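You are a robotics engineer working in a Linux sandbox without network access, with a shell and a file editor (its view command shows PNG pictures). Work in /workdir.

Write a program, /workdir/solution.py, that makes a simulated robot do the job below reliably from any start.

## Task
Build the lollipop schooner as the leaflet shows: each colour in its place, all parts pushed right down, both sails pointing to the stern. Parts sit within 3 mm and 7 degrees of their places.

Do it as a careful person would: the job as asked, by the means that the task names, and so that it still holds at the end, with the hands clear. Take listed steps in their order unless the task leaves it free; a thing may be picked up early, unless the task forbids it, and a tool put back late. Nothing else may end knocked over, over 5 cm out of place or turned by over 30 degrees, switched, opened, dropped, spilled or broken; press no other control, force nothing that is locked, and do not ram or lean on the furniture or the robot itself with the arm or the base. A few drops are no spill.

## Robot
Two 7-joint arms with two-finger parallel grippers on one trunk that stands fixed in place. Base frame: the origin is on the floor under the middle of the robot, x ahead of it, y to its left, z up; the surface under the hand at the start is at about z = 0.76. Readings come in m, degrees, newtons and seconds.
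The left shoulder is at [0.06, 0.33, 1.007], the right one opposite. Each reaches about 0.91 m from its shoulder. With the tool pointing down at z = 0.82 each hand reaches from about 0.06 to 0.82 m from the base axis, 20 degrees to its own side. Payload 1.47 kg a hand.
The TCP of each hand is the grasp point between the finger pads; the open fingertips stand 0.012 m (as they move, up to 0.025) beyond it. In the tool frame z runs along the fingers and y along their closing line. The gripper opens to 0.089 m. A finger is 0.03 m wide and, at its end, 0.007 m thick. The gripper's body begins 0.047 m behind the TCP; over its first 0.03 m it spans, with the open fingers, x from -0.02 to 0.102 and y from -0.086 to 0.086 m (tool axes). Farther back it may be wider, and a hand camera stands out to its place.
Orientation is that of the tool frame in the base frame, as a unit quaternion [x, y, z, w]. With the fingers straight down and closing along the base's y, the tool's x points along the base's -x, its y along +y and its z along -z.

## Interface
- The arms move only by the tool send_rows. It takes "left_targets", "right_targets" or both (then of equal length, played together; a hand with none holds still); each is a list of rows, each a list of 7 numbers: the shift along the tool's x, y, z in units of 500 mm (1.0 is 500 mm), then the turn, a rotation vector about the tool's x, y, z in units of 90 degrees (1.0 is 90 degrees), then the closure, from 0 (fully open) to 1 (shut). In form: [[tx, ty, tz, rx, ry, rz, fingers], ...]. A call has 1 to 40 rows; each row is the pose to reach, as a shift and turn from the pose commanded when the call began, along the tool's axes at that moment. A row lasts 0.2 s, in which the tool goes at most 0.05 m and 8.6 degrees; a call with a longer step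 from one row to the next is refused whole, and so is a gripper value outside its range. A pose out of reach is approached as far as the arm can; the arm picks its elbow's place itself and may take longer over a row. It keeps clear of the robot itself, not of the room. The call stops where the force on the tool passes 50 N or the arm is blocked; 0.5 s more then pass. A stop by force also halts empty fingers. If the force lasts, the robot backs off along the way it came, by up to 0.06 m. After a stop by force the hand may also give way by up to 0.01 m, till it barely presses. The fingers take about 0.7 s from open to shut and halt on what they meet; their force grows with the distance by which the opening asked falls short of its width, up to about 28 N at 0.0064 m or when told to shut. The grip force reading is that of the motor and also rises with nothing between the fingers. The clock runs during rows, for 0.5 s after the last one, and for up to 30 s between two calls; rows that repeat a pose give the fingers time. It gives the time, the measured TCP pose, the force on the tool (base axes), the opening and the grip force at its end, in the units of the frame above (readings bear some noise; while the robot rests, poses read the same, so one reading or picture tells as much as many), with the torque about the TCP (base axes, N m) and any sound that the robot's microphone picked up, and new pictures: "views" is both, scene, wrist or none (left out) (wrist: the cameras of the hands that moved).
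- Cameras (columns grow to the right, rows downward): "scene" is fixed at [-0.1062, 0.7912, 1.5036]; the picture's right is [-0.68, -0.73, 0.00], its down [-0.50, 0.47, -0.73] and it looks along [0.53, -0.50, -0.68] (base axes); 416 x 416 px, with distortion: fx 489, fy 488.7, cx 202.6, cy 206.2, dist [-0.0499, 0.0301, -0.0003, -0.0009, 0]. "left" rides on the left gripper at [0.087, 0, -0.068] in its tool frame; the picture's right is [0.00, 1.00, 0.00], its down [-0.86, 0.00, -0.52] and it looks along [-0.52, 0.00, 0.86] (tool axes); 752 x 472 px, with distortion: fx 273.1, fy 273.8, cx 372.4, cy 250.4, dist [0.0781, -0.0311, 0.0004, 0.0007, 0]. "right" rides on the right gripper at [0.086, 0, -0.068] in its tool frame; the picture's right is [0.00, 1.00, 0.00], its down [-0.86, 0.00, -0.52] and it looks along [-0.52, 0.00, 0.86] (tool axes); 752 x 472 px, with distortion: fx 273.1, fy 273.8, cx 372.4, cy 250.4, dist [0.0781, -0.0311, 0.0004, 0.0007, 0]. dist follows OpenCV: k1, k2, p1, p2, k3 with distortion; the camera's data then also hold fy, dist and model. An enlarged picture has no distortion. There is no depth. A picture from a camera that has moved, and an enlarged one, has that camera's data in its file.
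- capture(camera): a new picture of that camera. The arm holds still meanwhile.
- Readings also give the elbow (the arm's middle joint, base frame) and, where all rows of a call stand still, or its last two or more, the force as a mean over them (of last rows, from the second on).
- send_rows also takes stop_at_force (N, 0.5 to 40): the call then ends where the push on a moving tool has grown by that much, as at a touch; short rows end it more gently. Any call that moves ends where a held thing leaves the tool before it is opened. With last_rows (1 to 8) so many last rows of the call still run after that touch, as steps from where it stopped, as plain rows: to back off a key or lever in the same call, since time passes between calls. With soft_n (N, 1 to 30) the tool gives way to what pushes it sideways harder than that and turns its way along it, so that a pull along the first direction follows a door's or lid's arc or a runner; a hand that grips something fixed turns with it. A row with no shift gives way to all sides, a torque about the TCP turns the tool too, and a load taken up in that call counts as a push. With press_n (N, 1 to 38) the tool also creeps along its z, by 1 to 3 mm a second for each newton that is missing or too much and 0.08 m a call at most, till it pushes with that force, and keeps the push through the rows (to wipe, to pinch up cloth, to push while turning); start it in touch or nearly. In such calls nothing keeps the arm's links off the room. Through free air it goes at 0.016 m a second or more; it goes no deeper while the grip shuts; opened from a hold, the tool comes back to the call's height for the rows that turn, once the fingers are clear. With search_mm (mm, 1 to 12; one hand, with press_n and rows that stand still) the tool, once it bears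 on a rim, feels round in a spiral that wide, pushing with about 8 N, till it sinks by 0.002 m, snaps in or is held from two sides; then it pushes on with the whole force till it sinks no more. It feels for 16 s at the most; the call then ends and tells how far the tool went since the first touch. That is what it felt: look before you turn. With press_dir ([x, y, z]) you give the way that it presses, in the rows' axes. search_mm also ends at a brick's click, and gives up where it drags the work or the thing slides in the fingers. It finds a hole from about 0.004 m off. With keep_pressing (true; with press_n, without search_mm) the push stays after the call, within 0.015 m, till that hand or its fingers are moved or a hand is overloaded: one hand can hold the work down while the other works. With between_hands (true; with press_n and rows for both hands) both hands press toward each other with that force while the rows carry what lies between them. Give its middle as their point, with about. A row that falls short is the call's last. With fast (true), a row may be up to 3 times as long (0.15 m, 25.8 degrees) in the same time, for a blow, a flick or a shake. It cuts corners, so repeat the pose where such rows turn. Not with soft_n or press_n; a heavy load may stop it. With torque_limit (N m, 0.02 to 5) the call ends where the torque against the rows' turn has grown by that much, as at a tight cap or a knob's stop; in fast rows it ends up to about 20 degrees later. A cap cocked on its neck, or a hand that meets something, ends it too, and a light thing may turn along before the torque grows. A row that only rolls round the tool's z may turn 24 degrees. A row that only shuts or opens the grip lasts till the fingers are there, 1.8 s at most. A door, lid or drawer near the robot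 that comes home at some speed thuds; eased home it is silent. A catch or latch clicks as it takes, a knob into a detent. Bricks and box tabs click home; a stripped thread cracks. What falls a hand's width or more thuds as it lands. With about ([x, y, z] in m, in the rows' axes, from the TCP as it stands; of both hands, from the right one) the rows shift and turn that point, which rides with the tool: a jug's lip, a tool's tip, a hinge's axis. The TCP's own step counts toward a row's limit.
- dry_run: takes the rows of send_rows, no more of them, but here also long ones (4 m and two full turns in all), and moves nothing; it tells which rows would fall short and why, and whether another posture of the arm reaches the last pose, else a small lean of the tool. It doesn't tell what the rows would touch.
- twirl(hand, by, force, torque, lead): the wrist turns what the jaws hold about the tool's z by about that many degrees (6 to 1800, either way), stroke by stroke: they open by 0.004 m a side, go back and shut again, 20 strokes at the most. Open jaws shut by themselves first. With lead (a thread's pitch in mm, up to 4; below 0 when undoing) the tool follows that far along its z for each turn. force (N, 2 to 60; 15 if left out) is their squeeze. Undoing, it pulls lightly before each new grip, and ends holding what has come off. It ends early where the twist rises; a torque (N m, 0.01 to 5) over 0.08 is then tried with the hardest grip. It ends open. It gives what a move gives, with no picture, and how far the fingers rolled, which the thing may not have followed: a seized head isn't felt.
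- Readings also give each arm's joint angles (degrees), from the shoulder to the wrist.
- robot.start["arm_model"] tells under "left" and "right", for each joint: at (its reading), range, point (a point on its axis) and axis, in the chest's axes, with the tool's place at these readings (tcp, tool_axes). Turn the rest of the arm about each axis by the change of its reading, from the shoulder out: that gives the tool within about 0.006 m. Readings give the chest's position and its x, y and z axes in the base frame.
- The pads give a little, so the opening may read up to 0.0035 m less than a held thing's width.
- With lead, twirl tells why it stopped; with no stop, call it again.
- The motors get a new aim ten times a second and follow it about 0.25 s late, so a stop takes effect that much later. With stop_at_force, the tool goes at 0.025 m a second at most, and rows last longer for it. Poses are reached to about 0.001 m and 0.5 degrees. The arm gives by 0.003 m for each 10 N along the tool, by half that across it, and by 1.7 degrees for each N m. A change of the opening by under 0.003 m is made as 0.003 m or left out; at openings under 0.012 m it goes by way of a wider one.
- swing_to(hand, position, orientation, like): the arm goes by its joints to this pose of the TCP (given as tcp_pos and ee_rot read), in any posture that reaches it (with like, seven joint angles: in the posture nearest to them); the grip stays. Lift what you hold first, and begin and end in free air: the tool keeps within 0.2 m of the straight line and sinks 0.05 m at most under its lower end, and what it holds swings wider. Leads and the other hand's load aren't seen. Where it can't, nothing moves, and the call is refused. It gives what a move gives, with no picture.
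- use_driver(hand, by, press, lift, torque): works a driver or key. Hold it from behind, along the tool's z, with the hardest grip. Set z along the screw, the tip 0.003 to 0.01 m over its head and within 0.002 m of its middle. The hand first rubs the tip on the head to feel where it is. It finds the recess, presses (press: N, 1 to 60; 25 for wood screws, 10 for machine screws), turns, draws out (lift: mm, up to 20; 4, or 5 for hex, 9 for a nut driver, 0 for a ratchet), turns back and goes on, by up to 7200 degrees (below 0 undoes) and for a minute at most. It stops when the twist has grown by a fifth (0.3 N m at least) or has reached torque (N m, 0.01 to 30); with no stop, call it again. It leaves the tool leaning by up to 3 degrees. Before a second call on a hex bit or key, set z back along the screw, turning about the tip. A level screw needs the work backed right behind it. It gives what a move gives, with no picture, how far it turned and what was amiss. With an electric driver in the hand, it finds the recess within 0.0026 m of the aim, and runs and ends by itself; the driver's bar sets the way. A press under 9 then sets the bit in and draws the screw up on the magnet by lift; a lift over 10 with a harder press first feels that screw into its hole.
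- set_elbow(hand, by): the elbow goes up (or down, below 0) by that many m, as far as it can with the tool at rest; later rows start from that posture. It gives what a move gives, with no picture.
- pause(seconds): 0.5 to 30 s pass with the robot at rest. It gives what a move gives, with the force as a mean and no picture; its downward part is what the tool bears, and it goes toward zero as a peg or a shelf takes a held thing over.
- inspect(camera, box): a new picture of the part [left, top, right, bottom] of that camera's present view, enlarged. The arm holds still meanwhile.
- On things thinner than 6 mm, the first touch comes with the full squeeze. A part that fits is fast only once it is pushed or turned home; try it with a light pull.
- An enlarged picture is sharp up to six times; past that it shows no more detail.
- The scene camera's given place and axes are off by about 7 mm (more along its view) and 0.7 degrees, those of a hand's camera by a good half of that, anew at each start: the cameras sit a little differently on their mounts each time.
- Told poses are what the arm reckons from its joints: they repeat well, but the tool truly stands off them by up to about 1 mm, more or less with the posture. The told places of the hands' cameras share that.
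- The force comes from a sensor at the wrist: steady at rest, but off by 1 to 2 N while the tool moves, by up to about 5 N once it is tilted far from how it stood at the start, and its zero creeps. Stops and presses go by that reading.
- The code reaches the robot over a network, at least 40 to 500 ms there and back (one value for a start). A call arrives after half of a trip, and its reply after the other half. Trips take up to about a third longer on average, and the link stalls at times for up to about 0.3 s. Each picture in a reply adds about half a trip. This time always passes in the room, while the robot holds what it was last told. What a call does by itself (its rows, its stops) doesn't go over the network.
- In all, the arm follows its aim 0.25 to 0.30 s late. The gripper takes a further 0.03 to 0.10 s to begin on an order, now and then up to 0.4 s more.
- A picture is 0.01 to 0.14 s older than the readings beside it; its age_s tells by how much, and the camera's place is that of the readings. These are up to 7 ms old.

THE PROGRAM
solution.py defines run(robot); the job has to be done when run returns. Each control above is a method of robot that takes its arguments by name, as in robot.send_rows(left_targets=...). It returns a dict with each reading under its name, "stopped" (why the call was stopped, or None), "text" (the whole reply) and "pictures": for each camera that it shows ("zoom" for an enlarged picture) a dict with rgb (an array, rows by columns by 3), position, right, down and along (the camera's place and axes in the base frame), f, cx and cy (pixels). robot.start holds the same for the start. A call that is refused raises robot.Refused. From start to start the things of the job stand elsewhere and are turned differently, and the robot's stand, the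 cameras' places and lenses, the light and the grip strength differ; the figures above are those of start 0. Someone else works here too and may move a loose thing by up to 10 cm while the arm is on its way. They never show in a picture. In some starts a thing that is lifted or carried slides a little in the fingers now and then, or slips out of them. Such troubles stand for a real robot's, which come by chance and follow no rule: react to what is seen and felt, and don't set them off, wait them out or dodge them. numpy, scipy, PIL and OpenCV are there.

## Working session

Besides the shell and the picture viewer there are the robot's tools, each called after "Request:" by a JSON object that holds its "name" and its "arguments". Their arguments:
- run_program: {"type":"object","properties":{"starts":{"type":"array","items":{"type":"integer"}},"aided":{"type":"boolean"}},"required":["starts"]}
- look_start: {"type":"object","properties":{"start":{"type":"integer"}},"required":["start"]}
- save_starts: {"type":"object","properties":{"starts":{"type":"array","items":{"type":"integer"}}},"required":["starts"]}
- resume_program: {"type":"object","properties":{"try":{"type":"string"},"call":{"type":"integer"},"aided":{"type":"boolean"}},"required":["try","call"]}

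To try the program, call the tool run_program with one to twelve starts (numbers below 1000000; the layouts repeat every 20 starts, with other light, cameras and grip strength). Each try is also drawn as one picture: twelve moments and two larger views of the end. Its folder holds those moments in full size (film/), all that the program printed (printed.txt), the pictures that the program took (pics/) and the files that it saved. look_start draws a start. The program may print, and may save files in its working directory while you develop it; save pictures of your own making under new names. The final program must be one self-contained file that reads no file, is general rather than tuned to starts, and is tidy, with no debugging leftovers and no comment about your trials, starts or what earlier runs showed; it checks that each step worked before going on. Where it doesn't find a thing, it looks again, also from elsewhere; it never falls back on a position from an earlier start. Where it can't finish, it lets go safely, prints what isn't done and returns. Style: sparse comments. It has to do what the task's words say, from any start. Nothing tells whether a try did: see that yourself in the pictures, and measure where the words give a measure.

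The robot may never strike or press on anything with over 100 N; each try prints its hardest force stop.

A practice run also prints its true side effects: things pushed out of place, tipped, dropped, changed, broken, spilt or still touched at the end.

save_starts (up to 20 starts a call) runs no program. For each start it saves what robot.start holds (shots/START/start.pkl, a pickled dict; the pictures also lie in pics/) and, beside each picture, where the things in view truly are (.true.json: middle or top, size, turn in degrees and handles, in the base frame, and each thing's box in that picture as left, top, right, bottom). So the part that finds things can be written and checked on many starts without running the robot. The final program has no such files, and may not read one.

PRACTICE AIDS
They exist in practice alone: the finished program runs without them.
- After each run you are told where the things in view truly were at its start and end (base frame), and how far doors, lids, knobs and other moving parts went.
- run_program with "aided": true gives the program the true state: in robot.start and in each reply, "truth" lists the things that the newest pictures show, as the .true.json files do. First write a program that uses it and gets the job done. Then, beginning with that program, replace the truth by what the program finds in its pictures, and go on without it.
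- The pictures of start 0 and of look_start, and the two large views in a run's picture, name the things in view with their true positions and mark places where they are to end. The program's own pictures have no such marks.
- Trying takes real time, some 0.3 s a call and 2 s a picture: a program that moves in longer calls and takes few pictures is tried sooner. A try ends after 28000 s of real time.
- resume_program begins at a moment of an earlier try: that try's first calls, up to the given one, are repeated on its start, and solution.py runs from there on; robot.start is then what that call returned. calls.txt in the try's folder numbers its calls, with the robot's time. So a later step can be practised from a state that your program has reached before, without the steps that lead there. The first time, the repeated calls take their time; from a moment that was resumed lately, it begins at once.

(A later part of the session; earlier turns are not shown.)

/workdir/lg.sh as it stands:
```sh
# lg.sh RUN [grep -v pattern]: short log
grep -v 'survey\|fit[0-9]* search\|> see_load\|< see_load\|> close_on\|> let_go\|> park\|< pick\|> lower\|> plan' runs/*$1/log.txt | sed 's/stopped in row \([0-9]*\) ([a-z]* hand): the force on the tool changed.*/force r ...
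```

```bash
cd /workdir; bash lg.sh 048_start140 | grep -n "mount.*fore starboard" | head; bash lg.sh 048_start140 | awk '/> mount.*fore starboard/{f=1} f' | grep -v 'see_load\|> park\|< park' | cut -c1-150 | head -120
```

```text
161: 274 477 > mount red lollipop fore starboard lollipop left cost 1.4 w26 tilts [31, 45] at[18.1 -0. 9.6]
211: 350 594 > mount red lollipop fore starboard lollipop left cost 1.8 w26 tilts [36, 45] at[20.3 -0. 7.5]
266: 429 721 > mount red lollipop fore starboard lollipop right cost 2.3 w26 tilts [34, 50] at[18.1 -2.3 4.9]
 274 477 > mount red lollipop fore starboard lollipop left cost 1.4 w26 tilts [31, 45] at[18.1 -0. 9.6]
 274 477 > pick red lollipop left cost 1.4 w26 tilts [31, 45] at[18.1 -0. 9.6]
 280 490 fit41 look_again red lollipop sup 0.82/260 moved[-0.1 -0.4 -0.2] 1.8deg err[ 0.4 -0.5 -0.3] tilt 75/75
 282 494 < close_on True width 25.9
 287 504 > insert left fore starboard lollipop 
 298 519 STOP send_rows force row 4
 298 519 < lower False left [ 0.3 0.7 23.7] F[ 0.1 -0.2 -0.2] w25.9
 302 523 STOP send_rows force row 4
 302 523 < lower False left [ 0.4 0.1 22.9] F[-0.3 -0.5 -0.5] w25.9
 304 526 STOP send_rows force row 5
 304 526 < lower False left [ 0.5 0.5 22.5] F[ 0.1 -0.4 -0.5] w25.9
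 308 530 STOP send_rows force row 5
 308 530 < lower False left [ 0.7 0. 23.1] F[ 0.3 -0.4 -0.5] w25.9
 310 533 STOP send_rows force row 5
 310 533 < lower False left [-0.3 1. 22.8] F[-0.1 -0.3 -0.6] w25.9
 314 538 STOP send_rows force row 4
 314 538 < lower False left [ 0.8 0.7 22.6] F[ 0.2 -0.6 -0.1] w25.9
 316 540 STOP send_rows force row 5
 316 540 < lower False left [ 0.4 -0.3 22.4] F[ 0. -0.7 -0.1] w26.5
 320 545 STOP send_rows force row 5
 320 545 < lower False left [ 0.2 0.1 23.2] F[ 0. -0.4 -0.7] w26.5
 322 548 STOP send_rows force row 5
 322 548 < lower False left [-0.2 -0.3 23. ] F[ 0. -0.4 -0.5] w26.5
 326 552 STOP send_rows force row 5
 326 552 < lower False left [ 0.7 0.3 23.5] F[ 0. -0.6 -0.8] w26.5
 327 554 TROUBLE the fore starboard lollipop does not go on
 327 554 > recover 
 329 557 > set_down left
 333 564 < plan 2.08 left cost 2.1 w26 tilts [36, 45] at[20.3 -0. 7.5] 
 338 577 STOP send_rows force row 13
 340 580 > locate red lollipop
 340 580 > look_over [494.4 164.8 785. ] 0.125 0
 350 594 fit49 look_over hull sup 0.80/687 moved[-1.4 -0.3 0.5] 0.5deg err[-0.2 -1.4 1. ] tilt 0/0
 350 594 < plan 1.79 left cost 1.8 w26 tilts [36, 45] at[20.3 -0. 7.5] 
 350 594 > mount red lollipop fore starboard lollipop left cost 1.8 w26 tilts [36, 45] at[20.3 -0. 7.5]
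 350 594 > pick red lollipop left cost 1.8 w26 tilts [36, 45] at[20.3 -0. 7.5]
 354 604 fit51 look_again red lollipop sup 0.78/152 moved[-0.3 0.4 -0.2] 0.4deg err[ 0.3 -0.7 0.3] tilt 80/80
 356 609 < close_on True width 25.7
 363 622 > insert left fore starboard lollipop 
 371 635 STOP send_rows force row 4
 371 635 < lower False left [-0.5 0.2 24.2] F[-0.1 -0.4 -0.8] w25.7
 375 640 STOP send_rows force row 4
 375 640 < lower False left [ 0.3 -0.1 24.1] F[ 0. -0.6 -0.8] w25.7
 379 644 STOP send_rows force row 4
 379 644 < lower False left [-0.4 -0.3 23.8] F[-0.1 -0.6 -0.7] w25.7
 383 648 STOP send_rows force row 4
 383 648 < lower False left [ 0.1 0.1 24.2] F[ 0. -1. -0.3] w25.7
 387 652 STOP send_rows force row 4
 387 652 < lower False left [-0.2 0.2 23.6] F[ 0.1 -0.3 -0.8] w25.7
 389 655 STOP send_rows force row 5
 389 655 < lower False left [-0.4 0.4 22.9] F[ 0.2 -0.9 -0.6] w25.7
 393 659 STOP send_rows force row 4
 393 659 < lower False left [-0.9 0.8 23.8] F[-0.1 -0.9 0.1] w25.7
 395 662 STOP send_rows force row 4
 395 662 < lower False left [ 0.6 -0.5 23.3] F[ 0.3 -0.7 -0.2] w25.9
 399 666 STOP send_rows force row 4
 399 666 < lower False left [-0.7 -0. 23.7] F[ 0.1 -0.8 -0.9] w25.9
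 403 670 STOP send_rows force row 4
 403 670 < lower False left [-0.6 0.4 24.2] F[-0.1 -0.7 -0.3] w25.9
 404 672 TROUBLE the fore starboard lollipop does not go on
 404 672 > recover 
 406 675 > set_down left
 407 679 < plan 2.2 right cost 2.2 w26 tilts [33, 50] at[20.3 -3.2 6.8] 
 415 698 STOP send_rows force row 13
 417 701 > locate red lollipop
 417 701 > look_over [486.4 128.1 785. ] 0.125 0
 429 721 fit61 look_over hull sup 0.80/764 moved[-1.1 -0.6 -0.4] 0.1deg err[ 0.1 -1.3 0.1] tilt 0/0
 429 721 fit62 look_over lollipop board sup 0.79/911 moved[ 0.2 0. -0.3] 0.2deg err[-0.1 -0.2 0.2] tilt 0/0
 429 721 < plan 2.33 right cost 2.3 w26 tilts [34, 50] at[18.1 -2.3 4.9] 
 429 721 > mount red lollipop fore starboard lollipop right cost 2.3 w26 tilts [34, 50] at[18.1 -2.3 4.9]
 429 721 > pick red lollipop right cost 2.3 w26 tilts [34, 50] at[18.1 -2.3 4.9]
 434 736 fit64 look_again red lollipop sup 0.79/206 moved[0.2 0. 0.7] 0.7deg err[ 0.4 -1.1 0.5] tilt 79/80
 436 741 < close_on True width 25.7
 440 749 > insert right fore starboard lollipop 
 451 767 STOP send_rows force row 5
 451 767 < lower False left [ 0.9 -0.3 22.1] F[ 0. -2.3 0. ] w25.7
 453 770 STOP send_rows force row 5
 453 770 < lower False left [-0.1 -0.5 22.1] F[ 0.1 -2.5 0.7] w25.7
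 464 784 STOP send_rows force row 5
 465 785 STOP send_rows force row 3
 465 785 < lower False left [ 0.5 -0.2 20.3] F[ 0.3 -2.3 0.5] w25.7
 467 788 STOP send_rows force row 6
 468 790 STOP send_rows force row 3
 468 790 < lower False left [ 1.4 0.8 19.7] F[ 0.6 -2.6 1.1] w25.7
 477 802 < lower True left [ 0. 0. -2.] F[ 0.1 -2.5 1.3] w25.7
 477 802 < insert True 
 479 805 > verify right fore starboard lollipop
 484 812 fit71 verify red lollipop sup 0.77/430 moved[-0.6 -1.1 0.2] 0.7deg err[-0.1 -0.9 -0. ] tilt 0/0
 484 812 fit71 verify hull sup 0.76/255 moved[-0.4 -1.1 1.1] 0.1deg err[ 0. -1.2 1.6] tilt 0/0
 484 812 < verify None high -1.2 aside 0.3 twist 0.0 lean 0.2
 484 812 < mount None 
 484 812 < plan 0.661 left cost 0.7 w3 tilts [1, 0] at[-40. 0. 52.3] 
 484 812 > mount white sail mainsail left cost 0.7 w3 tilts [1, 0] at[-40. 0. 52.3]
 484 812 > pick white sail left cost 0.7 w3 tilts [1, 0] at[-40. 0. 52.3]
 491 822 fit72 look_again white sail sup 0.74/135 moved[ 0.3 0.3 -0.2] 0.8deg err[ 0.8 -1.2 0.5] tilt 2/1
 493 826 < close_on True width 2.7
 500 839 > insert left mainsail 
 509 857 STOP send_rows force row 34
 510 858 < lower True left [ 0.5 -0. 1.7] F[-1.2 0.2 4.9] w2.7
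 510 858 < insert True 
 512 862 > verify left mainsail
 516 866 fit75 verify white sail sup 0.73/399 moved[-2.7 -1.6 -2.3] 2.5deg err[ 0.6 -0.5 -0. ] tilt 2/3
 516 866 fit75 verify mast sup 0.78/164 moved[-1.7 -1.1 0. ] 1.6deg err[0.4 0.3 0.8] tilt 2/2
 516 866 < verify None high -0.5 aside 0.7 twist 0.1 lean 1.5
 516 866 < plan 0.655 left cost 0.7 w3 tilts [1, 0] at[-40. 0. 58.3] 
 516 866 > mount red sail foresail left cost 0.7 w3 tilts [1, 0] at[-40. 0. 58.3]
 516 866 > pick red sail left cost 0.7 w3 tilts [1, 0] at[-40. 0. 58.3]
 523 878 fit76 look_again red sail sup 0.66/139 moved[-0.3 0.6 0.3] 1.3deg err[-0.6 -0.7 1.1] tilt 2/1
 525 882 < close_on True width 2.7
 531 892 > insert left foresail 
 539 908 STOP send_rows force row 34
 539 908 < lower True left [0.6 0.8 0.7] F[-0.3 -0.3 -0.1] w2.7
 539 908 < insert True 
 541 911 > verify left foresail
 544 912 fit79 verify red sail sup 0.77/335 moved[-2. -0.5 -0.7] 2.2deg err[-0.5 -1. -0.8] tilt 2/2
 544 912 fit79 verify mast sup 0.68/211 moved[-0.6 -0.3 1.1] 0.7deg err[-0.2 -1.2 0.6] tilt 1/1
 544 912 < verify None high -0.6 aside 0.3 twist 0.1 lean 1.7
 544 912 < plan 1.17 left cost 1.2 w14 tilts [1, 2] at[ 0. 0. 29.8] 
 544 912 > mount blue pennant main pennant left cost 1.2 w14 tilts [1, 2] at[ 0. 0. 29.8]
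 544 912 > pick blue pennant left cost 1.2 w14 tilts [1, 2] at[ 0. 0. 29.8]
```

```bash
cd /workdir; bash lg.sh 048_start140 | awk '/> mount.*fore starboard/{f=1} /> mount white/{f=0} f' | grep 'see_load\|lower\|insert' | cut -c1-130; ls runs/048_start140/ov | sed -n 38,72p | tr '\n' ' '
```

```text
 287 504 > insert left fore starboard lollipop 
 294 514 fit42 see_load red lollipop sup 0.65/418 moved[-0.2 -0.4 -0.7] 1.5deg err[-0.5 -1.6 -0.2] tilt 1/1
 294 514 fit42 see_load hull sup 0.67/361 moved[ 1.5 -0.7 -0.4] 0.2deg err[ 0.9 -1.2 0.1] tilt 0/0
 297 516 fit43 see_load red lollipop sup 0.67/415 moved[ 0.2 -0.3 -0. ] 0.3deg err[-0.3 -1.2 -0.9] tilt 0/0
 297 516 fit43 see_load hull sup 0.68/354 moved[ 0.1 0.1 -0.7] 0.2deg err[ 1.1 -1.2 -0.2] tilt 0/0
 298 519 < lower False left [ 0.3 0.7 23.7] F[ 0.1 -0.2 -0.2] w25.9
 301 520 fit44 see_load red lollipop sup 0.67/405 moved[-0.2 -0.2 0.2] 0.8deg err[-0. -1.3 -0.2] tilt 1/1
 301 520 fit44 see_load hull sup 0.68/356 moved[ 0.1 -0.3 -0.2] 0.1deg err[ 1.2 -1.5 0.3] tilt 0/0
 302 523 < lower False left [ 0.4 0.1 22.9] F[-0.3 -0.5 -0.5] w25.9
 304 526 < lower False left [ 0.5 0.5 22.5] F[ 0.1 -0.4 -0.5] w25.9
 307 527 fit45 see_load red lollipop sup 0.66/403 moved[-1. 0.2 0.8] 2.1deg err[-0.7 -1.1 -1.1] tilt 2/2
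 307 527 fit45 see_load hull sup 0.67/353 moved[-0.1 0.2 -0.5] 0.1deg err[ 1. -1.3 0. ] tilt 0/0
 308 530 < lower False left [ 0.7 0. 23.1] F[ 0.3 -0.4 -0.5] w25.9
 310 533 < lower False left [-0.3 1. 22.8] F[-0.1 -0.3 -0.6] w25.9
 313 534 fit46 see_load red lollipop sup 0.67/396 moved[-0.8 0. 0.9] 1.7deg err[-0.7 -1.2 -0.3] tilt 2/2
 313 534 fit46 see_load hull sup 0.66/350 moved[-0.3 -0.2 -0. ] 0.1deg err[ 0.7 -1.6 0.5] tilt 0/0
 314 538 < lower False left [ 0.8 0.7 22.6] F[ 0.2 -0.6 -0.1] w25.9
 316 540 < lower False left [ 0.4 -0.3 22.4] F[ 0. -0.7 -0.1] w26.5
 319 542 fit47 see_load red lollipop sup 0.67/396 moved[-0.6 0.4 0.4] 1.0deg err[-1. -1.3 -0.6] tilt 1/2
 319 542 fit47 see_load hull sup 0.68/343 moved[ 0.1 0.4 -0.7] 0.2deg err[ 0.8 -1.2 -0.2] tilt 0/0
 320 545 < lower False left [ 0.2 0.1 23.2] F[ 0. -0.4 -0.7] w26.5
 322 548 < lower False left [-0.2 -0.3 23. ] F[ 0. -0.4 -0.5] w26.5
 325 549 fit48 see_load red lollipop sup 0.68/391 moved[-0.8 0.3 0.6] 1.5deg err[-0.6 -0.4 -0.1] tilt 1/2
 325 549 fit48 see_load hull sup 0.67/335 moved[ 0.3 0.2 -0.6] 0.1deg err[ 1.1 -1. -0.1] tilt 0/0
 326 552 < lower False left [ 0.7 0.3 23.5] F[ 0. -0.6 -0.8] w26.5
 363 622 > insert left fore starboard lollipop 
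 367 630 fit52 see_load red lollipop sup 0.64/327 moved[-0.4 0.6 0.2] 1.5deg err[-0.5 0.1 -0.3] tilt 1/0
 367 630 fit52 see_load hull sup 0.68/227 moved[ 0.7 0.9 -0.5] 0.1deg err[ 0.5 -0.5 0. ] tilt 0/0
 370 632 fit53 see_load red lollipop sup 0.63/319 moved[ 0.1 0.3 -0.4] 0.7deg err[-0.5 -0. -0.3] tilt 1/2
 370 632 fit53 see_load hull sup 0.69/208 moved[ 0.6 0.1 -0.9] 0.2deg err[ 1.1 -0.4 -0.4] tilt 0/0
 371 635 < lower False left [-0.5 0.2 24.2] F[-0.1 -0.4 -0.8] w25.7
 374 636 fit54 see_load red lollipop sup 0.63/323 moved[-0.3 0.3 0.5] 0.9deg err[ 0.3 0.5 -0.2] tilt 1/2
 374 636 fit54 see_load hull sup 0.68/205 moved[-0.3 -0.3 -0.5] 0.1deg err[ 0.8 -0.7 0. ] tilt 0/0
 375 640 < lower False left [ 0.3 -0.1 24.1] F[ 0. -0.6 -0.8] w25.7
 378 641 fit55 see_load red lollipop sup 0.63/327 moved[-0.4 0.2 0.3] 0.9deg err[-0.4 0.5 -0.4] tilt 1/2
 378 641 fit55 see_load hull sup 0.67/210 moved[ 0.3 0.2 -0.5] 0.1deg err[ 1.1 -0.6 -0. ] tilt 0/0
 379 644 < lower False left [-0.4 -0.3 23.8] F[-0.1 -0.6 -0.7] w25.7
 382 645 fit56 see_load red lollipop sup 0.64/308 moved[-0.4 0. 0.6] 0.9deg err[ 0. -0. -0.] tilt 1/3
 382 645 fit56 see_load hull sup 0.68/214 moved[-0.2 0. -0.4] 0.1deg err[ 0.9 -0.6 0.1] tilt 0/0
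 383 648 < lower False left [ 0.1 0.1 24.2] F[ 0. -1. -0.3] w25.7
 386 649 fit57 see_load red lollipop sup 0.66/315 moved[-0.2 0.1 0.1] 0.8deg err[ 0.4 0.9 -0.3] tilt 0/2
 386 649 fit57 see_load hull sup 0.67/217 moved[-0.2 0.1 -0.5] 0.1deg err[ 0.7 -0.5 0. ] tilt 0/0
 387 652 < lower False left [-0.2 0.2 23.6] F[ 0.1 -0.3 -0.8] w25.7
 389 655 < lower False left [-0.4 0.4 22.9] F[ 0.2 -0.9 -0.6] w25.7
 392 656 fit58 see_load red lollipop sup 0.65/293 moved[-0.8 0. 1.6] 1.7deg err[-0. 1. 0.] tilt 1/3
 392 656 fit58 see_load hull sup 0.69/211 moved[ 0.1 0.1 -0.3] 0.1deg err[ 0.9 -0.5 0.2] tilt 0/0
 393 659 < lower False left [-0.9 0.8 23.8] F[-0.1 -0.9 0.1] w25.7
 395 662 < lower False left [ 0.6 -0.5 23.3] F[ 0.3 -0.7 -0.2] w25.9
 398 663 fit59 see_load red lollipop sup 0.66/308 moved[-0.4 -0.3 -0. ] 1.0deg err[ 0.4 0.7 -0.5] tilt 1/3
 398 663 fit59 see_load hull sup 0.71/210 moved[ 0.1 0.1 -0.9] 0.1deg err[ 0.9 -0.4 -0.4] tilt 0/0
 399 666 < lower False left [-0.7 -0. 23.7] F[ 0.1 -0.8 -0.9] w25.9
 402 668 fit60 see_load red lollipop sup 0.66/311 moved[-0.5 -0.1 0.6] 1.1deg err[-0.3 0.4 -0.4] tilt 1/3
 402 668 fit60 see_load hull sup 0.69/214 moved[ 0.2 -0.2 -1. ] 0.1deg err[ 1.1 -0.6 -0.5] tilt 0/0
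 403 670 < lower False left [-0.6 0.4 24.2] F[-0.1 -0.7 -0.3] w25.9
 440 749 > insert right fore starboard lollipop 
 444 755 fit65 see_load red lollipop sup 0.77/356 moved[-0. -1. -1.1] 3.0deg err[ 0.8 -0.9 -1. ] tilt 3/2
 444 755 fit65 see_load hull sup 0.82/253 moved[-0.2 0.8 0.6] 0.0deg err[-0.1 -0.5 1.1] tilt 0/0
 450 765 fit66 see_load red lollipop sup 0.70/351 moved[-0.9 0.4 0.4] 2.3deg err[-0.9 -0. -1. ] tilt 2/2
 450 765 fit66 see_load hull sup 0.73/217 moved[0.6 0.3 0. ] 0.1deg err[ 0.5 -0.1 0.5] tilt 0/0
 451 767 < lower False left [ 0.9 -0.3 22.1] F[ 0. -2.3 0. ] w25.7
 453 770 < lower False left [-0.1 -0.5 22.1] F[ 0.1 -2.5 0.7] w25.7
 460 780 fit67 see_load red lollipop sup 0.75/370 moved[ 0.4 -1.4 -0.1] 3.0deg err[ 0.6 -1.2 -0.2] tilt 3/2
 460 780 fit67 see_load hull sup 0.81/247 moved[-0.7 -0. 0.7] 0.1deg err[-0.1 -0.2 1.2] tilt 0/0
 463 782 fit68 see_load red lollipop sup 0.73/359 moved[-0. -0. 0.1] 0.4deg err[ 1.3 -1.2 -0.1] tilt 0/2
 463 782 fit68 see_load hull sup 0.80/243 moved[ 0.5 -0. 0.5] 0.1deg err[ 0.4 -0.2 1. ] tilt 0/0
 465 785 < lower False left [ 0.5 -0.2 20.3] F[ 0.3 -2.3 0.5] w25.7
 468 790 < lower False left [ 1.4 0.8 19.7] F[ 0.6 -2.6 1.1] w25.7
 473 797 fit69 see_load red lollipop sup 0.70/380 moved[-2.2 -0.5 1. ] 4.2deg err[ 0.4 -0. -0.6] tilt 4/5
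 473 797 fit69 see_load hull sup 0.72/240 moved[ 0.3 0. -0.1] 0.2deg err[ 0.6 -0.1 0.4] tilt 0/0
 476 799 fit70 see_load red lollipop sup 0.71/385 moved[-0.1 -0.1 0.2] 0.3deg err[ 0.7 0.3 -0.4] tilt 0/1
 476 799 fit70 see_load hull sup 0.72/237 moved[-0.2 0.1 -0.2] 0.2deg err[ 0.5 -0.1 0.3] tilt 0/0
 477 802 < lower True left [ 0. 0. -2.] F[ 0.1 -2.5 1.3] w25.7
 477 802 < insert True 
038_look_again.jpg 040_search.jpg 041_look_again.jpg 042_see_load.jpg 043_see_load.jpg 044_see_load.jpg 045_see_load.jpg 046_see_load.jpg 047_see_load.jpg 048_see_load.jpg 050_search.jpg 051_look_again.jpg 052_see_load.jpg 053_see_load.jpg 054_see_load.jpg 055_see_load.jpg 056_see_load.jpg 057_see_load.jpg 058_see_load.jpg 059_see_load.jpg 060_see_load.jpg 063_search.jpg 064_look_again.jpg 065_see_load.jpg 066_see_load.jpg 067_see_load.jpg 068_see_load.jpg 069_see_load.jpg 070_see_load.jpg 071_verify.jpg 072_look_again.jpg 073_see_load.jpg 074_see_load.jpg 075_verify.jpg 076_look_again.jpg 
```

View /workdir/runs/048_start140/ov/043_see_load.jpg

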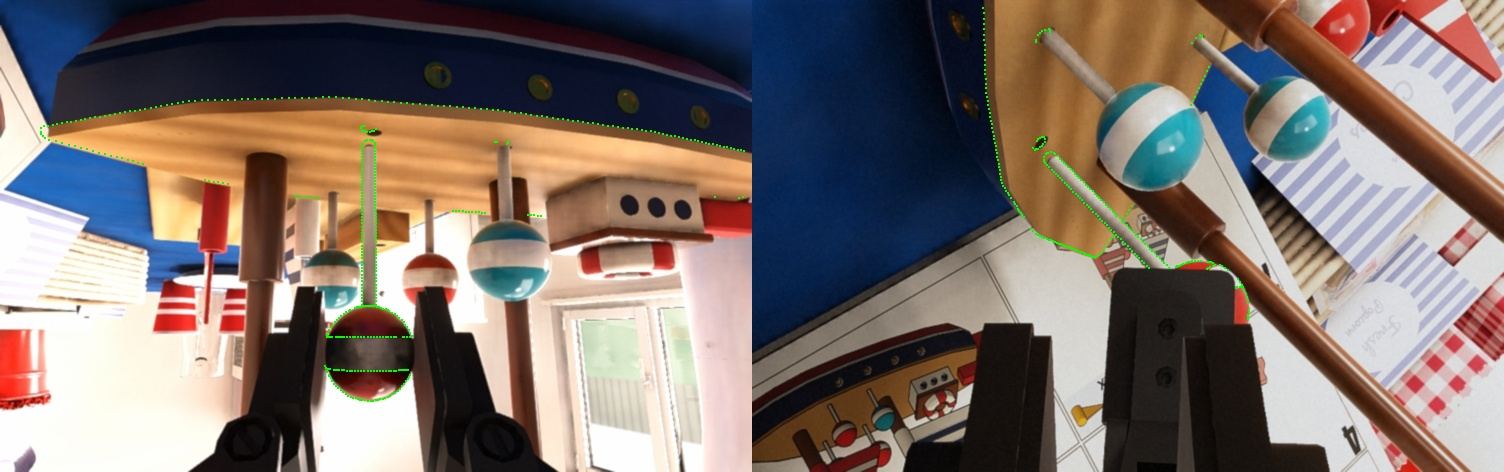

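View /workdir/runs/048_start140/ov/055_see_load.jpg

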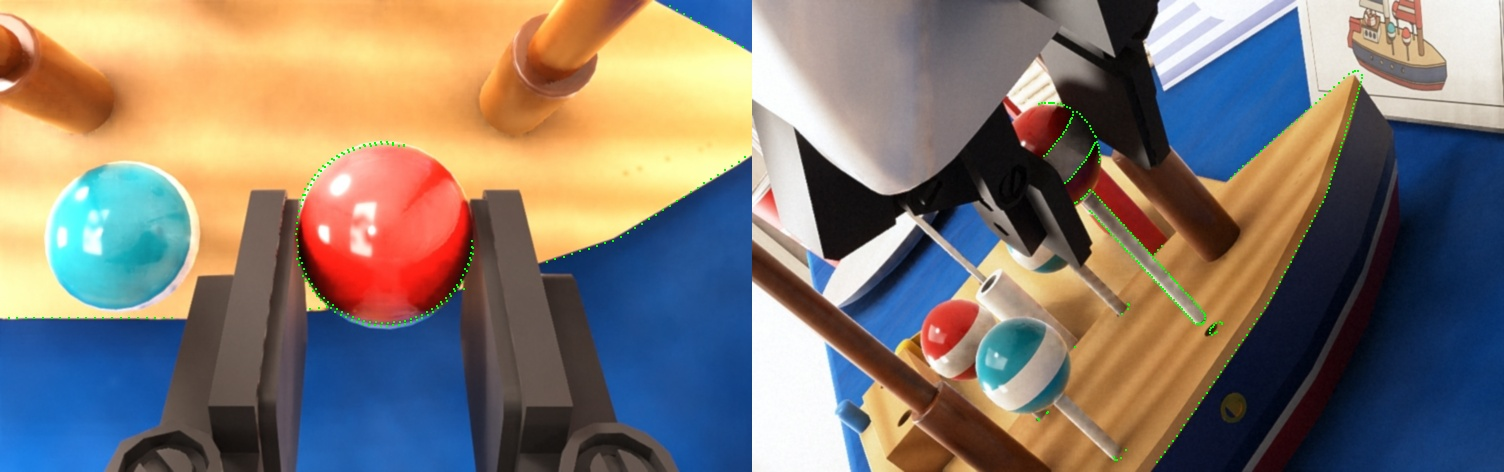

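```bash
cd /workdir; cat src/d_vision.py
```

```text
# ---------------------------------------------------------------- pictures

# Colour; then, in hundredths, a weight and the means, spreads and correlations of log(R/G), log(B/G) and log(brightness).
PALETTE = [
    (RED, 47, 113, -18, 539, 28, 8, 15, -60, -37, 17), (RED, 33, 147, -26, 511, 14, 13, 23, 35, -26, -10),
    (RED, 19, 118, -35, 484, 24, 18, 34, 0, -15, 12), (TEAL, 67, -99, 5, 487, 26, 6, 26, -47, -10, -4),
    (TEAL, 25, -88, 5, 544, 28, 6, 13, -40, -1, -9), (TEAL, 7, -57, -8, 429, 23, 11, 29, -72, -4, 9),
    (YELLOW, 40, 36, -140, 530, 9, 32, 16, -55, -51, 4), (YELLOW, 39, 47, -128, 480, 9, 34, 25, -47, -43, 3),
    (YELLOW, 21, 10, -97, 554, 11, 49, 6, -77, -32, 19), (BLUE, 54, -55, 38, 506, 14, 8, 25, -68, 14, -41),
    (BLUE, 25, -53, 22, 556, 15, 13, 6, -70, 6, -14), (BLUE, 21, -29, 28, 429, 19, 14, 34, -89, -22, 21),
    (WHITE, 67, 6, -7, 545, 6, 7, 13, -71, -57, 54), (WHITE, 25, 12, -13, 510, 6, 7, 20, -57, -10, 10),
    (WHITE, 9, 24, -27, 469, 8, 10, 25, -63, -7, 7), (BROWN, 67, 64, -66, 483, 10, 16, 36, -50, -62, 2),
    (BROWN, 28, 42, -32, 494, 17, 15, 35, -90, -66, 51), (BROWN, 5, 28, -59, 555, 14, 17, 6, -77, -19, 3),
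    (WOOD, 70, 29, -52, 524, 6, 9, 19, -73, -35, 22), (WOOD, 25, 13, -38, 551, 9, 12, 8, -74, -39, 25),
    (WOOD, 5, 34, -48, 439, 14, 22, 31, -87, 36, -48), (NAVY, 55, 5, 24, 437, 15, 25, 60, -86, -77, 60),
    (NAVY, 26, 36, -18, 432, 8, 9, 32, -25, -68, -2), (NAVY, 19, -40, 73, 442, 16, 7, 14, -84, -43, 37),
    (DARK, 55, 11, -8, 380, 7, 7, 72, -34, -20, -19), (DARK, 31, 50, -70, 384, 9, 17, 36, -51, -48, 2),
    (DARK, 13, 43, 1, 281, 36, 39, 37, -66, 26, -13), (CLOTH, 86, -108, 64, 480, 16, 6, 27, -17, -24, -36),
    (CLOTH, 11, -102, 57, 531, 15, 9, 14, -11, 15, -43), (CLOTH, 3, -15, 23, 437, 28, 30, 75, -87, 53, -70)]


def colour_table():
    """For each RGB cell, how likely each colour is."""
    c = np.log(np.indices((64, 64, 64)).reshape(3, -1).T * 4 + 8.0)
    features = np.column_stack([c[:, 0] - c[:, 1], c[:, 2] - c[:, 1], c.max(1)])
    table = np.zeros((len(c), CLOTH + 1), np.float32)
    table[:, ANY] = 0.01
    for colour, *numbers in PALETTE:
        weight, mean, sigma, (xy, xz, yz) = np.split(np.array(numbers) / 100, [1, 4, 7])
        C = np.array([[1, xy, xz], [xy, 1, yz], [xz, yz, 1]]) * np.outer(sigma, sigma) * 1.2
        d = features - mean
        table[:, colour] += weight * (1 + (d @ inv(C) * d).sum(1) / 8) ** -5.5 / np.sqrt(np.linalg.det(C)) / 16
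    return table / table.sum(1, keepdims=True)


COLOURS = colour_table()


def camera_pose(picture):
    axes = np.column_stack([picture['right'], picture['down'], picture['along']])
    return pose(picture['position'], Rotation.from_matrix(axes).as_matrix())


def lens_of(picture):
    """Camera matrix and distortion."""
    f, fy = picture['f'], picture.get('fy', picture['f'])
    K = np.array([[f, 0, picture['cx'] - 0.5], [0, fy, picture['cy'] - 0.5], [0, 0, 1]])
    return K, np.array(picture.get('dist', np.zeros(5)), float)


def sample(image, uv):
    shape, count = uv.shape[:-1], uv.size // 2
    uv = np.resize(uv.astype(np.float32), (count // 1000 + 1, 1000, 2))
    values = cv2.remap(image, uv, None, cv2.INTER_LINEAR, borderMode=cv2.BORDER_REPLICATE)
    return values.reshape(-1, *image.shape[2:])[:count].reshape(shape + image.shape[2:])


class Camera:
    """A pinhole camera that sees a little less than the real one, and the robot's parts before it."""

    def __init__(self, picture, T, hands=()):
        self.T, self.hands = T, list(hands)
        K, dist = lens_of(picture)
        self.f, self.centre = K.diagonal()[:2] * (1.05 if dist.any() else 1), K[:2, 2]
        self.size = np.array(np.shape(picture['rgb'])[1::-1])

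    @property
    def eye(self):
        return self.T[:3, 3]

    def project(self, points):
        """Pixels of world points, and their depths."""
        v = (points - self.eye) @ self.T[:3, :3]
        return v[..., :2] / np.maximum(v[..., 2:], 1e-3) * self.f + self.centre, v[..., 2]

    def rays(self, uv):
        p = (np.reshape(uv, (-1, 2)) - self.centre) / self.f
        return unit(np.column_stack([p, np.ones(len(p))])) @ self.T[:3, :3].T

    def inside(self, uv, margin=2):
        return ((uv > margin) & (uv < self.size - 1 - margin)).all(-1)

    def cast(self, rays, things):
        """Distance, colour and index of the thing that each ray meets."""
        far, colour, which = np.full(len(rays), 9.0), np.zeros(len(rays), int), np.full(len(rays), -1)
        for i, thing in enumerate(list(things) + self.hands):
            which[thing.cast(self.eye, rays, far, colour)] = i
        return far, colour, which

    def sees(self, points, things, margin=25):
        """Which of the points are in the picture and not hidden."""
        uv, depth = self.project(points)
        far = self.cast(unit(points - self.eye), things)[0]
        return self.inside(uv, margin) & (depth > 0.04) & (far > norm(points - self.eye, axis=1) - 2 * MM)


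class View(Camera):
    def __init__(self, picture, T, hands, arm):
        super().__init__(picture, T, hands)
        self.arm, self.tool = arm, T @ inv(arm.mount)
        K, dist = lens_of(picture)
        plain = np.vstack([np.column_stack([np.diag(self.f), self.centre]), Z])
        maps = cv2.initUndistortRectifyMap(K, dist, None, plain, self.size.tolist(), cv2.CV_32FC1)
        rgb = cv2.remap(np.asarray(picture['rgb'], np.float32), *maps, cv2.INTER_CUBIC, borderMode=cv2.BORDER_REPLICATE)
        self.rgb = cv2.GaussianBlur(rgb, (0, 0), 0.6)

    def cells(self, rgb):
        """Rows of COLOURS, once the camera's colour cast is taken out."""
        c = np.clip(np.maximum(rgb * self.arm.balance, 4 * rgb - 765), 0, 255).astype(np.int32) >> 2
        return (c[..., 0] << 12) + (c[..., 1] << 6) + c[..., 2]


def outline(thing, view, scene, count=260):
    """The thing's visible colour edges: points in its frame, picture normals, the colours either side and the outer side."""
    E = thing.shape.edges
    to_eye = unit(apply(inv(thing.T), view.eye) - E[:, :3])
    a, b = (E[:, 6:9] * to_eye).sum(1), (E[:, 9:] * to_eye).sum(1)
    E = E[np.maximum(a, b) > 0]
    a, b = a[np.maximum(a, b) > 0], b[np.maximum(a, b) > 0]
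    E = E[(a * b < 0) | ((E[:, 6:9] * E[:, 9:]).sum(1) < 0.6)]
    points = apply(thing.T, E[:, :3])
    uv, depth = view.project(points)
    along = view.project(points + 1e-4 * E[:, 3:6] @ thing.T[:3, :3].T)[0] - uv
    ok = view.inside(uv, 4) & (depth > 0.02)
    if not ok.any():
        return np.zeros((0, 3)), None, None, None
    E, points, uv, normal = E[ok], points[ok], uv[ok], unit(along[ok])[:, ::-1] * [1, -1]
    k = thin_out(uv, 2.0)
    E, points, uv, normal = E[k], points[k], uv[k], normal[k]
    reach = norm(points - view.eye, axis=1)
    things = [thing] + [t for t in scene if t is not thing]
    offsets = np.array([-1.6, -0.4, 0.4, 1.6])[:, None, None]
    far, colour, which = (v.reshape(4, -1) for v in view.cast(view.rays(uv + offsets * normal), things))
    own = (which == 0) & (np.abs(far - reach) < 0.004)
    hidden = (which > 0) & (far < reach - 0.001)
    ok = ((own[1] | own[2]) & ~hidden.any(0) & (colour[1] != colour[2])
          & (colour[0] == colour[1]) & (colour[2] == colour[3]))
    k = np.flatnonzero(ok)
    k = k[np.unique(np.linspace(0, len(k) - 1, min(count, len(k))).astype(int))]
    return E[k, :3], normal[k], colour[1:3, k].T, 1.0 * (which[1, k] == 0) - (which[2, k] == 0)


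def edge_candidates(view, uv, normal, colours, reach):
    """For each search line, the offsets (px) and merits of the three likeliest edges."""
    s = np.arange(-reach - 3, reach + 4)
    line = uv[:, None] + s[None, :, None] * normal[:, None]
    side = normal[:, None, ::-1] * [1, -1]
    rgb = (sample(view.rgb, line) + sample(view.rgb, line + side) + sample(view.rgb, line - side)) / 3
    slope = norm(rgb[:, 2:] - rgb[:, :-2], axis=2)
    before, here, after = slope[:, 1:-3], slope[:, 2:-2], slope[:, 3:-1]
    offset = s[3:-3] + np.clip(0.5 * (after - before) / np.maximum(2 * here - before - after, 1e-3), -0.5, 0.5)
    cells = view.cells(rgb)
    A, B = (COLOURS[cells, colours[:, k, None]] * (colours[:, k, None] != ANY) for k in (0, 1))

    def match(mine, theirs, known, a, b):
        mine, theirs = np.maximum(mine[:, a], mine[:, b]), np.minimum(theirs[:, a], theirs[:, b])
        return 0.1 + 0.9 * np.maximum(mine, (1 - theirs) * np.where(known, 0.35, 1)[:, None])

    merit = match(A, B, colours[:, 0] != ANY, np.s_[:-6], np.s_[1:-5])
    merit *= match(B, A, colours[:, 1] != ANY, np.s_[6:], np.s_[5:-1])
    contrast = here / (rgb[:, 3:-3].max(2) + 40)
    merit *= (here >= before) * (here > after) * contrast ** 2 / (contrast ** 2 + 0.1 ** 2) * view.inside(line[:, 3:-3])
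    best = np.argsort(-merit, axis=1)[:, :3]
    return np.take_along_axis(offset, best, 1), np.take_along_axis(merit, best, 1)


def spread(shift, degrees, axes=np.eye(3), lever=(0, 0, 0)):
    """Information matrix of a pose known to `shift` mm and `degrees` in these axes, at `lever` from its middle."""
    sigma = np.r_[np.broadcast_to(shift, 3) * MM, np.radians(np.broadcast_to(degrees, 3))]
    A = np.eye(6)
    A[:3, 3:] = np.cross(lever, np.eye(3))
    A = np.kron(np.eye(2), axes[:3, :3].T) @ A
    return A.T @ np.diag(sigma ** -2.0) @ A


def fit(priors, views, scene, ranges=(4, 2, 1), mounts=None, steady=False):
    """Moves the things (keys of `priors`) till their edges meet those in the views.

    Unless `steady`, all views but the first may shift a little as well. So may the cameras on the arms in `mounts`.
    Outlines may look a little too wide or narrow. Sets each thing's count of search lines and the share that found support.
    """
    things, arms = list(priors), list(mounts or {})
    loose = [] if steady else list(views[1:])
    movers = things + loose
    slack = [spread(0.6, 0.08) if view.arm is views[0].arm else spread(1.5, 0.2) for view in loose]
    prior = block_diag(*priors.values(), *slack, *[mounts[arm] for arm in arms], np.eye(len(things)) / (0.25 * MM) ** 2)
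    for i, thing in enumerate(things if len(views) == 1 else []):
        sight = unit(thing.middle - views[0].eye)
        prior[6 * i:6 * i + 3, 6 * i:6 * i + 3] += np.outer(sight, sight) / (0.2 * MM) ** 2
    scene = things + [t for t in scene if t not in priors]
    total = np.zeros(len(prior))
    for span in ranges:
        rows = [(np.zeros((1, len(prior))), np.zeros((1, 3)), np.zeros((1, 3)), np.ones(1), np.full(1, -1))]
        for (v, view), (i, thing) in itertools.product(enumerate(views), enumerate(things)):
            points, normal, colours, outward = outline(thing, view, scene)
            if len(points) < 6:
                continue
            points = apply(thing.T, points)
            uv, depth = view.project(points)
            g = np.stack([((view.project(points + 1e-4 * e)[0] - uv) * normal).sum(1) / 1e-4 for e in np.eye(3)], 1)
            J = np.zeros((len(points), len(movers) + len(arms), 6))
            J[:, i] = np.hstack([g, np.cross(points - thing.middle, g)])
            own = -np.hstack([g, np.cross(points - view.eye, g)])
            if view in loose:
                J[:, len(things) + v - 1] = own
            if view.arm in arms:
                J[:, len(movers) + arms.index(view.arm)] = own @ np.kron(np.eye(2), view.T[:3, :3])
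            reach = int(np.clip(span * MM * view.f[0] / np.median(depth), 3, 45))
            offsets, merits = edge_candidates(view, uv, normal, colours, reach)
            swell = np.outer(outward * view.f[0] / depth, np.eye(len(things))[i])
            rows.append((np.hstack([J.reshape(len(J), -1), swell]), offsets, merits, np.full(len(J), reach), np.full(len(J), i)))
        J, offsets, merits, reach, owner = (np.concatenate(c) for c in zip(*rows))
        step = np.zeros(len(prior))
        for share in (0.6, 0.6, 0.45, 0.3, 0.3, 0.2, 0.15, 0.1):
            sigma = np.maximum(share * reach, 0.9)
            w = merits * np.exp(-0.5 * ((offsets - (J @ step)[:, None]) / sigma[:, None]) ** 2)
            held = w.sum(1) / (w.sum(1) + 0.12)
            aim = (w * offsets).sum(1) / (w.sum(1) + 1e-9)
            weight = held / (4 * sigma)
            H = J.T @ (J * weight[:, None]) + prior
            step = np.linalg.solve(H, J.T @ (weight * aim) - prior @ total)
        total[:-len(things)] += step[:-len(things)]
        steps = [twist(s) for s in step[:-len(things)].reshape(-1, 6)]
        for mover, D in zip(movers, steps):
            mover.T = about(mover.middle if mover in things else mover.eye, D) @ mover.T
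        for arm, D in zip(arms, steps[len(movers):]):
            arm.mount = arm.mount @ D
            for view in views:
                view.T = view.T @ D if view.arm is arm else view.T
    for i, thing in enumerate(things):
        thing.lines = int((owner == i).sum())
        thing.support = held[owner == i].sum() / max(thing.lines, 1)
```

```bash
cd /workdir; grep -n "def hull\|def lollipop" -A16 src/c_shapes.py | head -80; sed -n 1,130p src/c_shapes.py
```

```text
146:def hull_shape():
147-    outline = [(-124, 34), (-86, 44), (-26, 50), (34, 50), (84, 45), (124, 32.5), (174, 2)]
148-
149-    def ring(z, k=1.0, j=1.0):
150-        return [(25 + j * (x - 25), s * k * y, z) for x, y in outline for s in (-1, 1)]
151-
152-    pieces = [Piece(ring(0) + ring(-2.5), WOOD), Piece(ring(-2.5) + ring(-29, 0.97, 0.99), NAVY, True),
153-              Piece(ring(-29, 0.97, 0.99) + ring(-DECK, 0.72, 0.88), RED, True)]
154-    pieces += [Piece(rod(4, 0, 9, x), WOOD, True) for x in (-70.5, -44.5)]
155-    return Shape(pieces + [hole(r, x, y, 0) for x, y, r in HOLES], 7)
156-
157-
158-def rudder_shape():
159-    return Shape([Piece(bevelled((-25, 13), (-7, 7), (0, 16), 1), RED),
160-                  Piece(plate([(-17, 0.5), (-25, 0.5), (-41, -22), (-41, -38), (-17, -38)], 3), RED),
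161-                  Piece(lathe([(3.5, 0.5), (3.5, -17), (2, -18.5)]), WOOD)])
162-
--
185:def lollipop_shape(colour):
186-    def zone(a, b, n):
187-        return lathe([(13.1 * np.cos(t), 13.1 * np.sin(t)) for t in np.radians(np.linspace(a, b, n))])
188-
189-    return Shape([Piece(zone(19, 88, 7), colour), Piece(zone(-19, 19, 4), WHITE), Piece(zone(-88, -19, 7), colour),
190-                  Piece(lathe([(2, -12), (2, -64), (1.2, -65)], sides=16), WHITE)], round_=True)
191-
192-
193-def sail_shape(foot, colour, stripe):
194-    def strip(z0, z1):
195-        rear = np.interp([z0, z1], [6.5, 98], [-foot, -14.5])
196-        return [(-9, z0), (-9, z1), (rear[0], z0), (rear[1], z1)]
197-
198-    pieces = [Piece(rod(9, 0, 50), colour), Piece(rod(5.5, -0.04, 50.04), ANY),
199-              Piece(plate(strip(6.5, 98) + strip(1.5, 6.5), 1.5), colour)]
200-    return Shape(pieces + [Piece(plate(strip(z, z + 9.5), 1.7), stripe) for z in (18, 38, 58)], 3.5)
201-
--
213:def lollipop_board():
214-    pieces = [Piece(box((58, 92), (-113, 113), (0, 27)), WOOD), Piece(box((-65, -25), (-117, -82), (0, 42)), WOOD)]
215-    return board_shape(pieces + [hole(2.4, 75, y, 27) for y in (-90, -30, 30, 90)] + [hole(3.9, -45, -95, 42)])
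216-
217-
218-def rigging_board():
219-    pieces = [Piece(box((-88, -52), (-75, 39), (0, 27)), WOOD)] + [hole(4.9, -70, y, 27) for y in (19, -56)]
220-    pieces += [Piece(rod(5, 0, 36, x, -100, 12), WOOD, True) for x in (10, 75)]
221-    return board_shape(pieces + [Piece(rod(2.5, 0, 15, x, 60, 12), WOOD, True) for x in (10, 75)])
222-
223-
224-def tip_reach(width):
225-    """How far the fingertips stand beyond the TCP."""
226-    return (np.sqrt(55 ** 2 - (width / MM / 2 - 8.9) ** 2) - 31.2) * MM
227-
228-
229-@functools.lru_cache(256)


# ---------------------------------------------------------------- shapes (millimetres)

ANY, RED, TEAL, YELLOW, BLUE, WHITE, BROWN, WOOD, NAVY, DARK, CLOTH = range(11)


def bounds(points):
    middle = (points.min(0) + points.max(0)) / 2
    return middle, points.max(0) - middle, norm(points - middle, axis=1).max()


def outside(points, solid):
    """Distance from the solid's bounding box."""
    excess = np.maximum(np.abs(points - solid.middle) - solid.half, 0)
    return np.sqrt(np.einsum('ij,ij->i', excess, excess))


class Piece:
    """A convex solid of one colour. The edges of a rough piece are not used for fitting."""

    def __init__(self, points, colour, rough=False):
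        points = np.array(points, float) * MM
        self.hull = hull = ConvexHull(points)
        self.colour, self.rough = colour, rough
        self.corners = points[hull.vertices]
        self.planes = np.unique(hull.equations.round(7), axis=0)
        self.middle, self.half, self.radius = bounds(self.corners)

    def depth(self, points):
        return (points @ self.planes[:, :3].T + self.planes[:, 3]).max(1)

    def edges(self, spacing):
        """Rows of point, tangent and the normals of the two faces that meet there."""
        hull, rows = self.hull, []
        for i, (face, neighbours) in enumerate(zip(hull.simplices, hull.neighbors)):
            for k, j in enumerate(neighbours):
                n0, n1 = hull.equations[i, :3], hull.equations[j, :3]
                if i < j and n0 @ n1 < 0.99999:
                    a, b = hull.points[np.delete(face, k)]
                    n = int(norm(b - a) / spacing) + 1
                    t = (np.arange(n)[:, None] + 0.5) / n
                    rows.append(np.hstack([a + t * (b - a), np.tile(np.r_[unit(b - a), n0, n1], (n, 1))]))
        return np.vstack(rows)

    def skin(self, spacing, rng):
        """Rows of point and normal, about `spacing` apart."""
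        tri = self.hull.points[self.hull.simplices]
        area = np.cumsum(norm(np.cross(tri[:, 1] - tri[:, 0], tri[:, 2] - tri[:, 0]), axis=1) / 2)
        k = np.searchsorted(area, np.arange(rng.random() * spacing ** 2, area[-1], spacing ** 2))
        return np.hstack([(rng.dirichlet([1, 1, 1], len(k))[..., None] * tri[k]).sum(1), self.hull.equations[k, :3]])


def thin_out(points, cell):
    return np.unique(np.floor(points / cell).astype(int), axis=0, return_index=True)[1]


class Shape:
    def __init__(self, pieces, grain=2.0, round_=False):
        self.pieces, self.grain, self.round = pieces, grain * MM, round_
        self.corners = np.vstack([p.corners for p in pieces])
        self.middle, self.half, self.radius = bounds(self.corners)

    def edges(self):
        return np.vstack([p.edges(min(self.grain, 4 * MM) / 2) for p in self.pieces if not p.rough])

    def skin(self):
        """Rows of point, normal and colour on the outer surface."""
        rng, rows = np.random.default_rng(0), []
        for piece in self.pieces:
            s = piece.skin(self.grain, rng)
            for other in self.pieces:
                if other is not piece and len(s):
                    s = s[other.depth(s[:, :3] + 2e-5 * s[:, 3:]) > 0]
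            rows.append(np.column_stack([s, np.full(len(s), piece.colour)]))
        return np.vstack(rows)

    def cloud(self):
        spacing = max(2.5 * MM, self.grain / 3)
        points = np.vstack([self.corners] + [p.edges(spacing)[:, :3] for p in self.pieces])
        return points[thin_out(points, spacing)]

    def distance(self, points, limit):
        """A lower bound, between 0 and `limit`, of each point's distance."""
        flat = points.reshape(-1, 3)
        result = np.full(len(flat), float(limit))
        near = np.flatnonzero(outside(flat, self) < limit)
        flat = flat[near]
        for piece in self.pieces if len(near) else []:
            d = outside(flat, piece)
            k = np.flatnonzero(d < limit)
            if len(k):
                result[near[k]] = np.minimum(result[near[k]], np.maximum(d[k], piece.depth(flat[k])))
        return result.reshape(points.shape[:-1])

    def cast(self, origin, rays, far, colour):
        """Shortens the rays (`far`) that hit this shape and notes the colour; returns which they are."""
        def passing(index, middle, radius):
            along = rays[index] @ (middle - origin)
            return index[(np.sum((middle - origin) ** 2) - along ** 2 < radius ** 2) & (along - radius < far[index])]

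        hits = np.zeros(len(rays), bool)
        near = passing(np.arange(len(rays)), self.middle, self.radius)
        for piece in self.pieces if len(near) else []:
            k = passing(near, piece.middle, piece.radius)
            if len(k):
                slope = rays[k] @ piece.planes[:, :3].T + 1e-12
                t = -(piece.planes[:, :3] @ origin + piece.planes[:, 3]) / slope
                enter, leave = np.where(slope < 0, t, -9).max(1), np.where(slope > 0, t, 9).min(1)
                ok = (enter < leave) & (enter > 0.005) & (enter < far[k])
                far[k[ok]], colour[k[ok]], hits[k[ok]] = enter[ok], piece.colour, True
        return hits


def lathe(profile, x=0, y=0, sides=24):
    a = np.arange(sides) * 2 * np.pi / sides
    grow = 2 / (1 + np.cos(np.pi / sides))
    return [(x + grow * r * np.cos(t), y + grow * r * np.sin(t), z) for r, z in profile for t in a]


def rod(r, z0, z1, x=0, y=0, sides=24):
    return lathe([(r, z0), (r, z1)], x, y, sides)


def plate(outline, half):
    return [(x, y, z) for x, z in outline for y in (-half, half)]
```

```bash
cd /workdir; sed -n 130,147p src/c_shapes.py; cat src/a_math.py; ls runs/048_start140/pics | head -8; head -5 runs/048_start140/calls.txt; grep -c . runs/048_start140/calls.txt; cat runs/048_start140/pics/$(ls runs/048_start140/pics | grep json | sed -n 40p) | head -c 1200
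```

```text
def bevelled(xs, ys, zs, r):
    inner = [(a + r, b - r) for a, b in (xs, ys, zs)]
    return box(xs, inner[1], inner[2]) + box(inner[0], ys, inner[2]) + box(inner[0], inner[1], zs)


def hole(r, x, y, z):
    return Piece(rod(r, z - 0.3, z + 0.04, x, y, 20), DARK)


# The hull's frame: origin on the deck at the main mast's hole, x to the bow.
DECK, BOARD = 50, 9
HOLES = [(-110, 0, 3.9), (0, 0, 4.9), (102, 0, 4.9), (22, 33, 2.4), (22, -33, 2.4), (70, 33, 2.4), (70, -33, 2.4)]


def hull_shape():
    outline = [(-124, 34), (-86, 44), (-26, 50), (34, 50), (84, 45), (124, 32.5), (174, 2)]
import collections
import functools
import itertools

import cv2
import numpy as np
from scipy.linalg import block_diag
from scipy.sparse.csgraph import dijkstra
from scipy.spatial import ConvexHull
from scipy.spatial.transform import Rotation

MM = 0.001
X, Y, Z = np.eye(3)
inv, norm = np.linalg.inv, np.linalg.norm
RNG = np.random.default_rng(0)


class Trouble(Exception):
    pass


# ---------------------------------------------------------------- poses

def unit(v):
    v = np.asarray(v, float)
    return v / np.maximum(norm(v, axis=-1, keepdims=True), 1e-12)


def pose(p=(0, 0, 0), R=None):
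    T = np.eye(4)
    T[:3, 3] = p
    if R is not None:
        T[:3, :3] = R
    return T


def turn(axis, degrees):
    return pose(R=Rotation.from_rotvec(unit(axis) * np.radians(degrees)).as_matrix())


def twist(v):
    return pose(v[:3], cv2.Rodrigues(np.array(v[3:6], float))[0])


def apply(T, points):
    """The points under a pose, or under each of a stack of poses."""
    shift = T[:3, 3] if T.ndim == 2 else T[:, None, :3, 3]
    return np.asarray(points, float) @ T[..., :3, :3].swapaxes(-1, -2) + shift


def shifted(T, d):
    return pose(T[:3, 3] + d, T[:3, :3])


def moved(poses, shifts):
    poses = poses.copy()
    poses[..., :3, 3] += shifts
    return poses


def backed(T, distance):
    return shifted(T, -distance * T[:3, 2])


def frame(p, z, y):
    z = unit(z)
    y = unit(y - z * np.dot(y, z))
    return pose(p, np.column_stack([np.cross(y, z), y, z]))


def rotvec(R):
    return Rotation.from_matrix(R).as_rotvec()


def angle(a, b):
    return np.degrees(np.arccos(np.clip((unit(a) * unit(b)).sum(-1), -1, 1)))


def gap(A, B):
    """Distance (m) and turn (degrees) between two poses."""
    return norm(A[:3, 3] - B[:3, 3]), np.degrees(norm(rotvec(A[:3, :3].T @ B[:3, :3])))


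def blend(A, B, t):
    w = rotvec(A[:3, :3].T @ B[:3, :3])
    return pose(A[:3, 3] + t * (B[:3, 3] - A[:3, 3]), A[:3, :3] @ Rotation.from_rotvec(w * t).as_matrix())


def heading(v):
    return np.degrees(np.arctan2(v[1], v[0]))


def level(degrees, rise=0):
    a, b = np.radians([degrees, rise])
    return np.array([np.cos(a) * np.cos(b), np.sin(a) * np.cos(b), np.sin(b)])


def aligning(a, b):
    """The smallest turn that takes direction a to direction b."""
    axis = np.cross(a, b)
    if norm(axis) < 1e-9:
        axis = np.cross(a, [0.6, 0.64, 0.48])
    return turn(axis, angle(a, b))


def about(point, T):
    return pose(point) @ T @ pose(-np.asarray(point))


def box(xs, ys, zs):
    return list(itertools.product(xs, ys, zs))


def round_about(points, margin):
    return (np.reshape(points, (-1, 1, 3)) + np.array(box(*[(-margin, margin)] * 3))).reshape(-1, 3)
000_left.json
000_left.png
000_right.json
000_right.png
000_scene.json
000_scene.png
008_left.json
008_left.png
1 1.2 s send_rows
2 2.5 s send_rows
3 3.9 s send_rows
4 5.2 s send_rows
5 6.4 s swing_to
605
{"position": [0.4151, 0.3242, 1.0319], "right": [0.9844, 0.1755, -0.0055], "down": [0.1527, -0.84, 0.5206], "along": [0.0868, -0.5134, -0.8538], "f": 871.7, "cx": 357.3, "cy": 285.6, "age_s": 0.034}
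```

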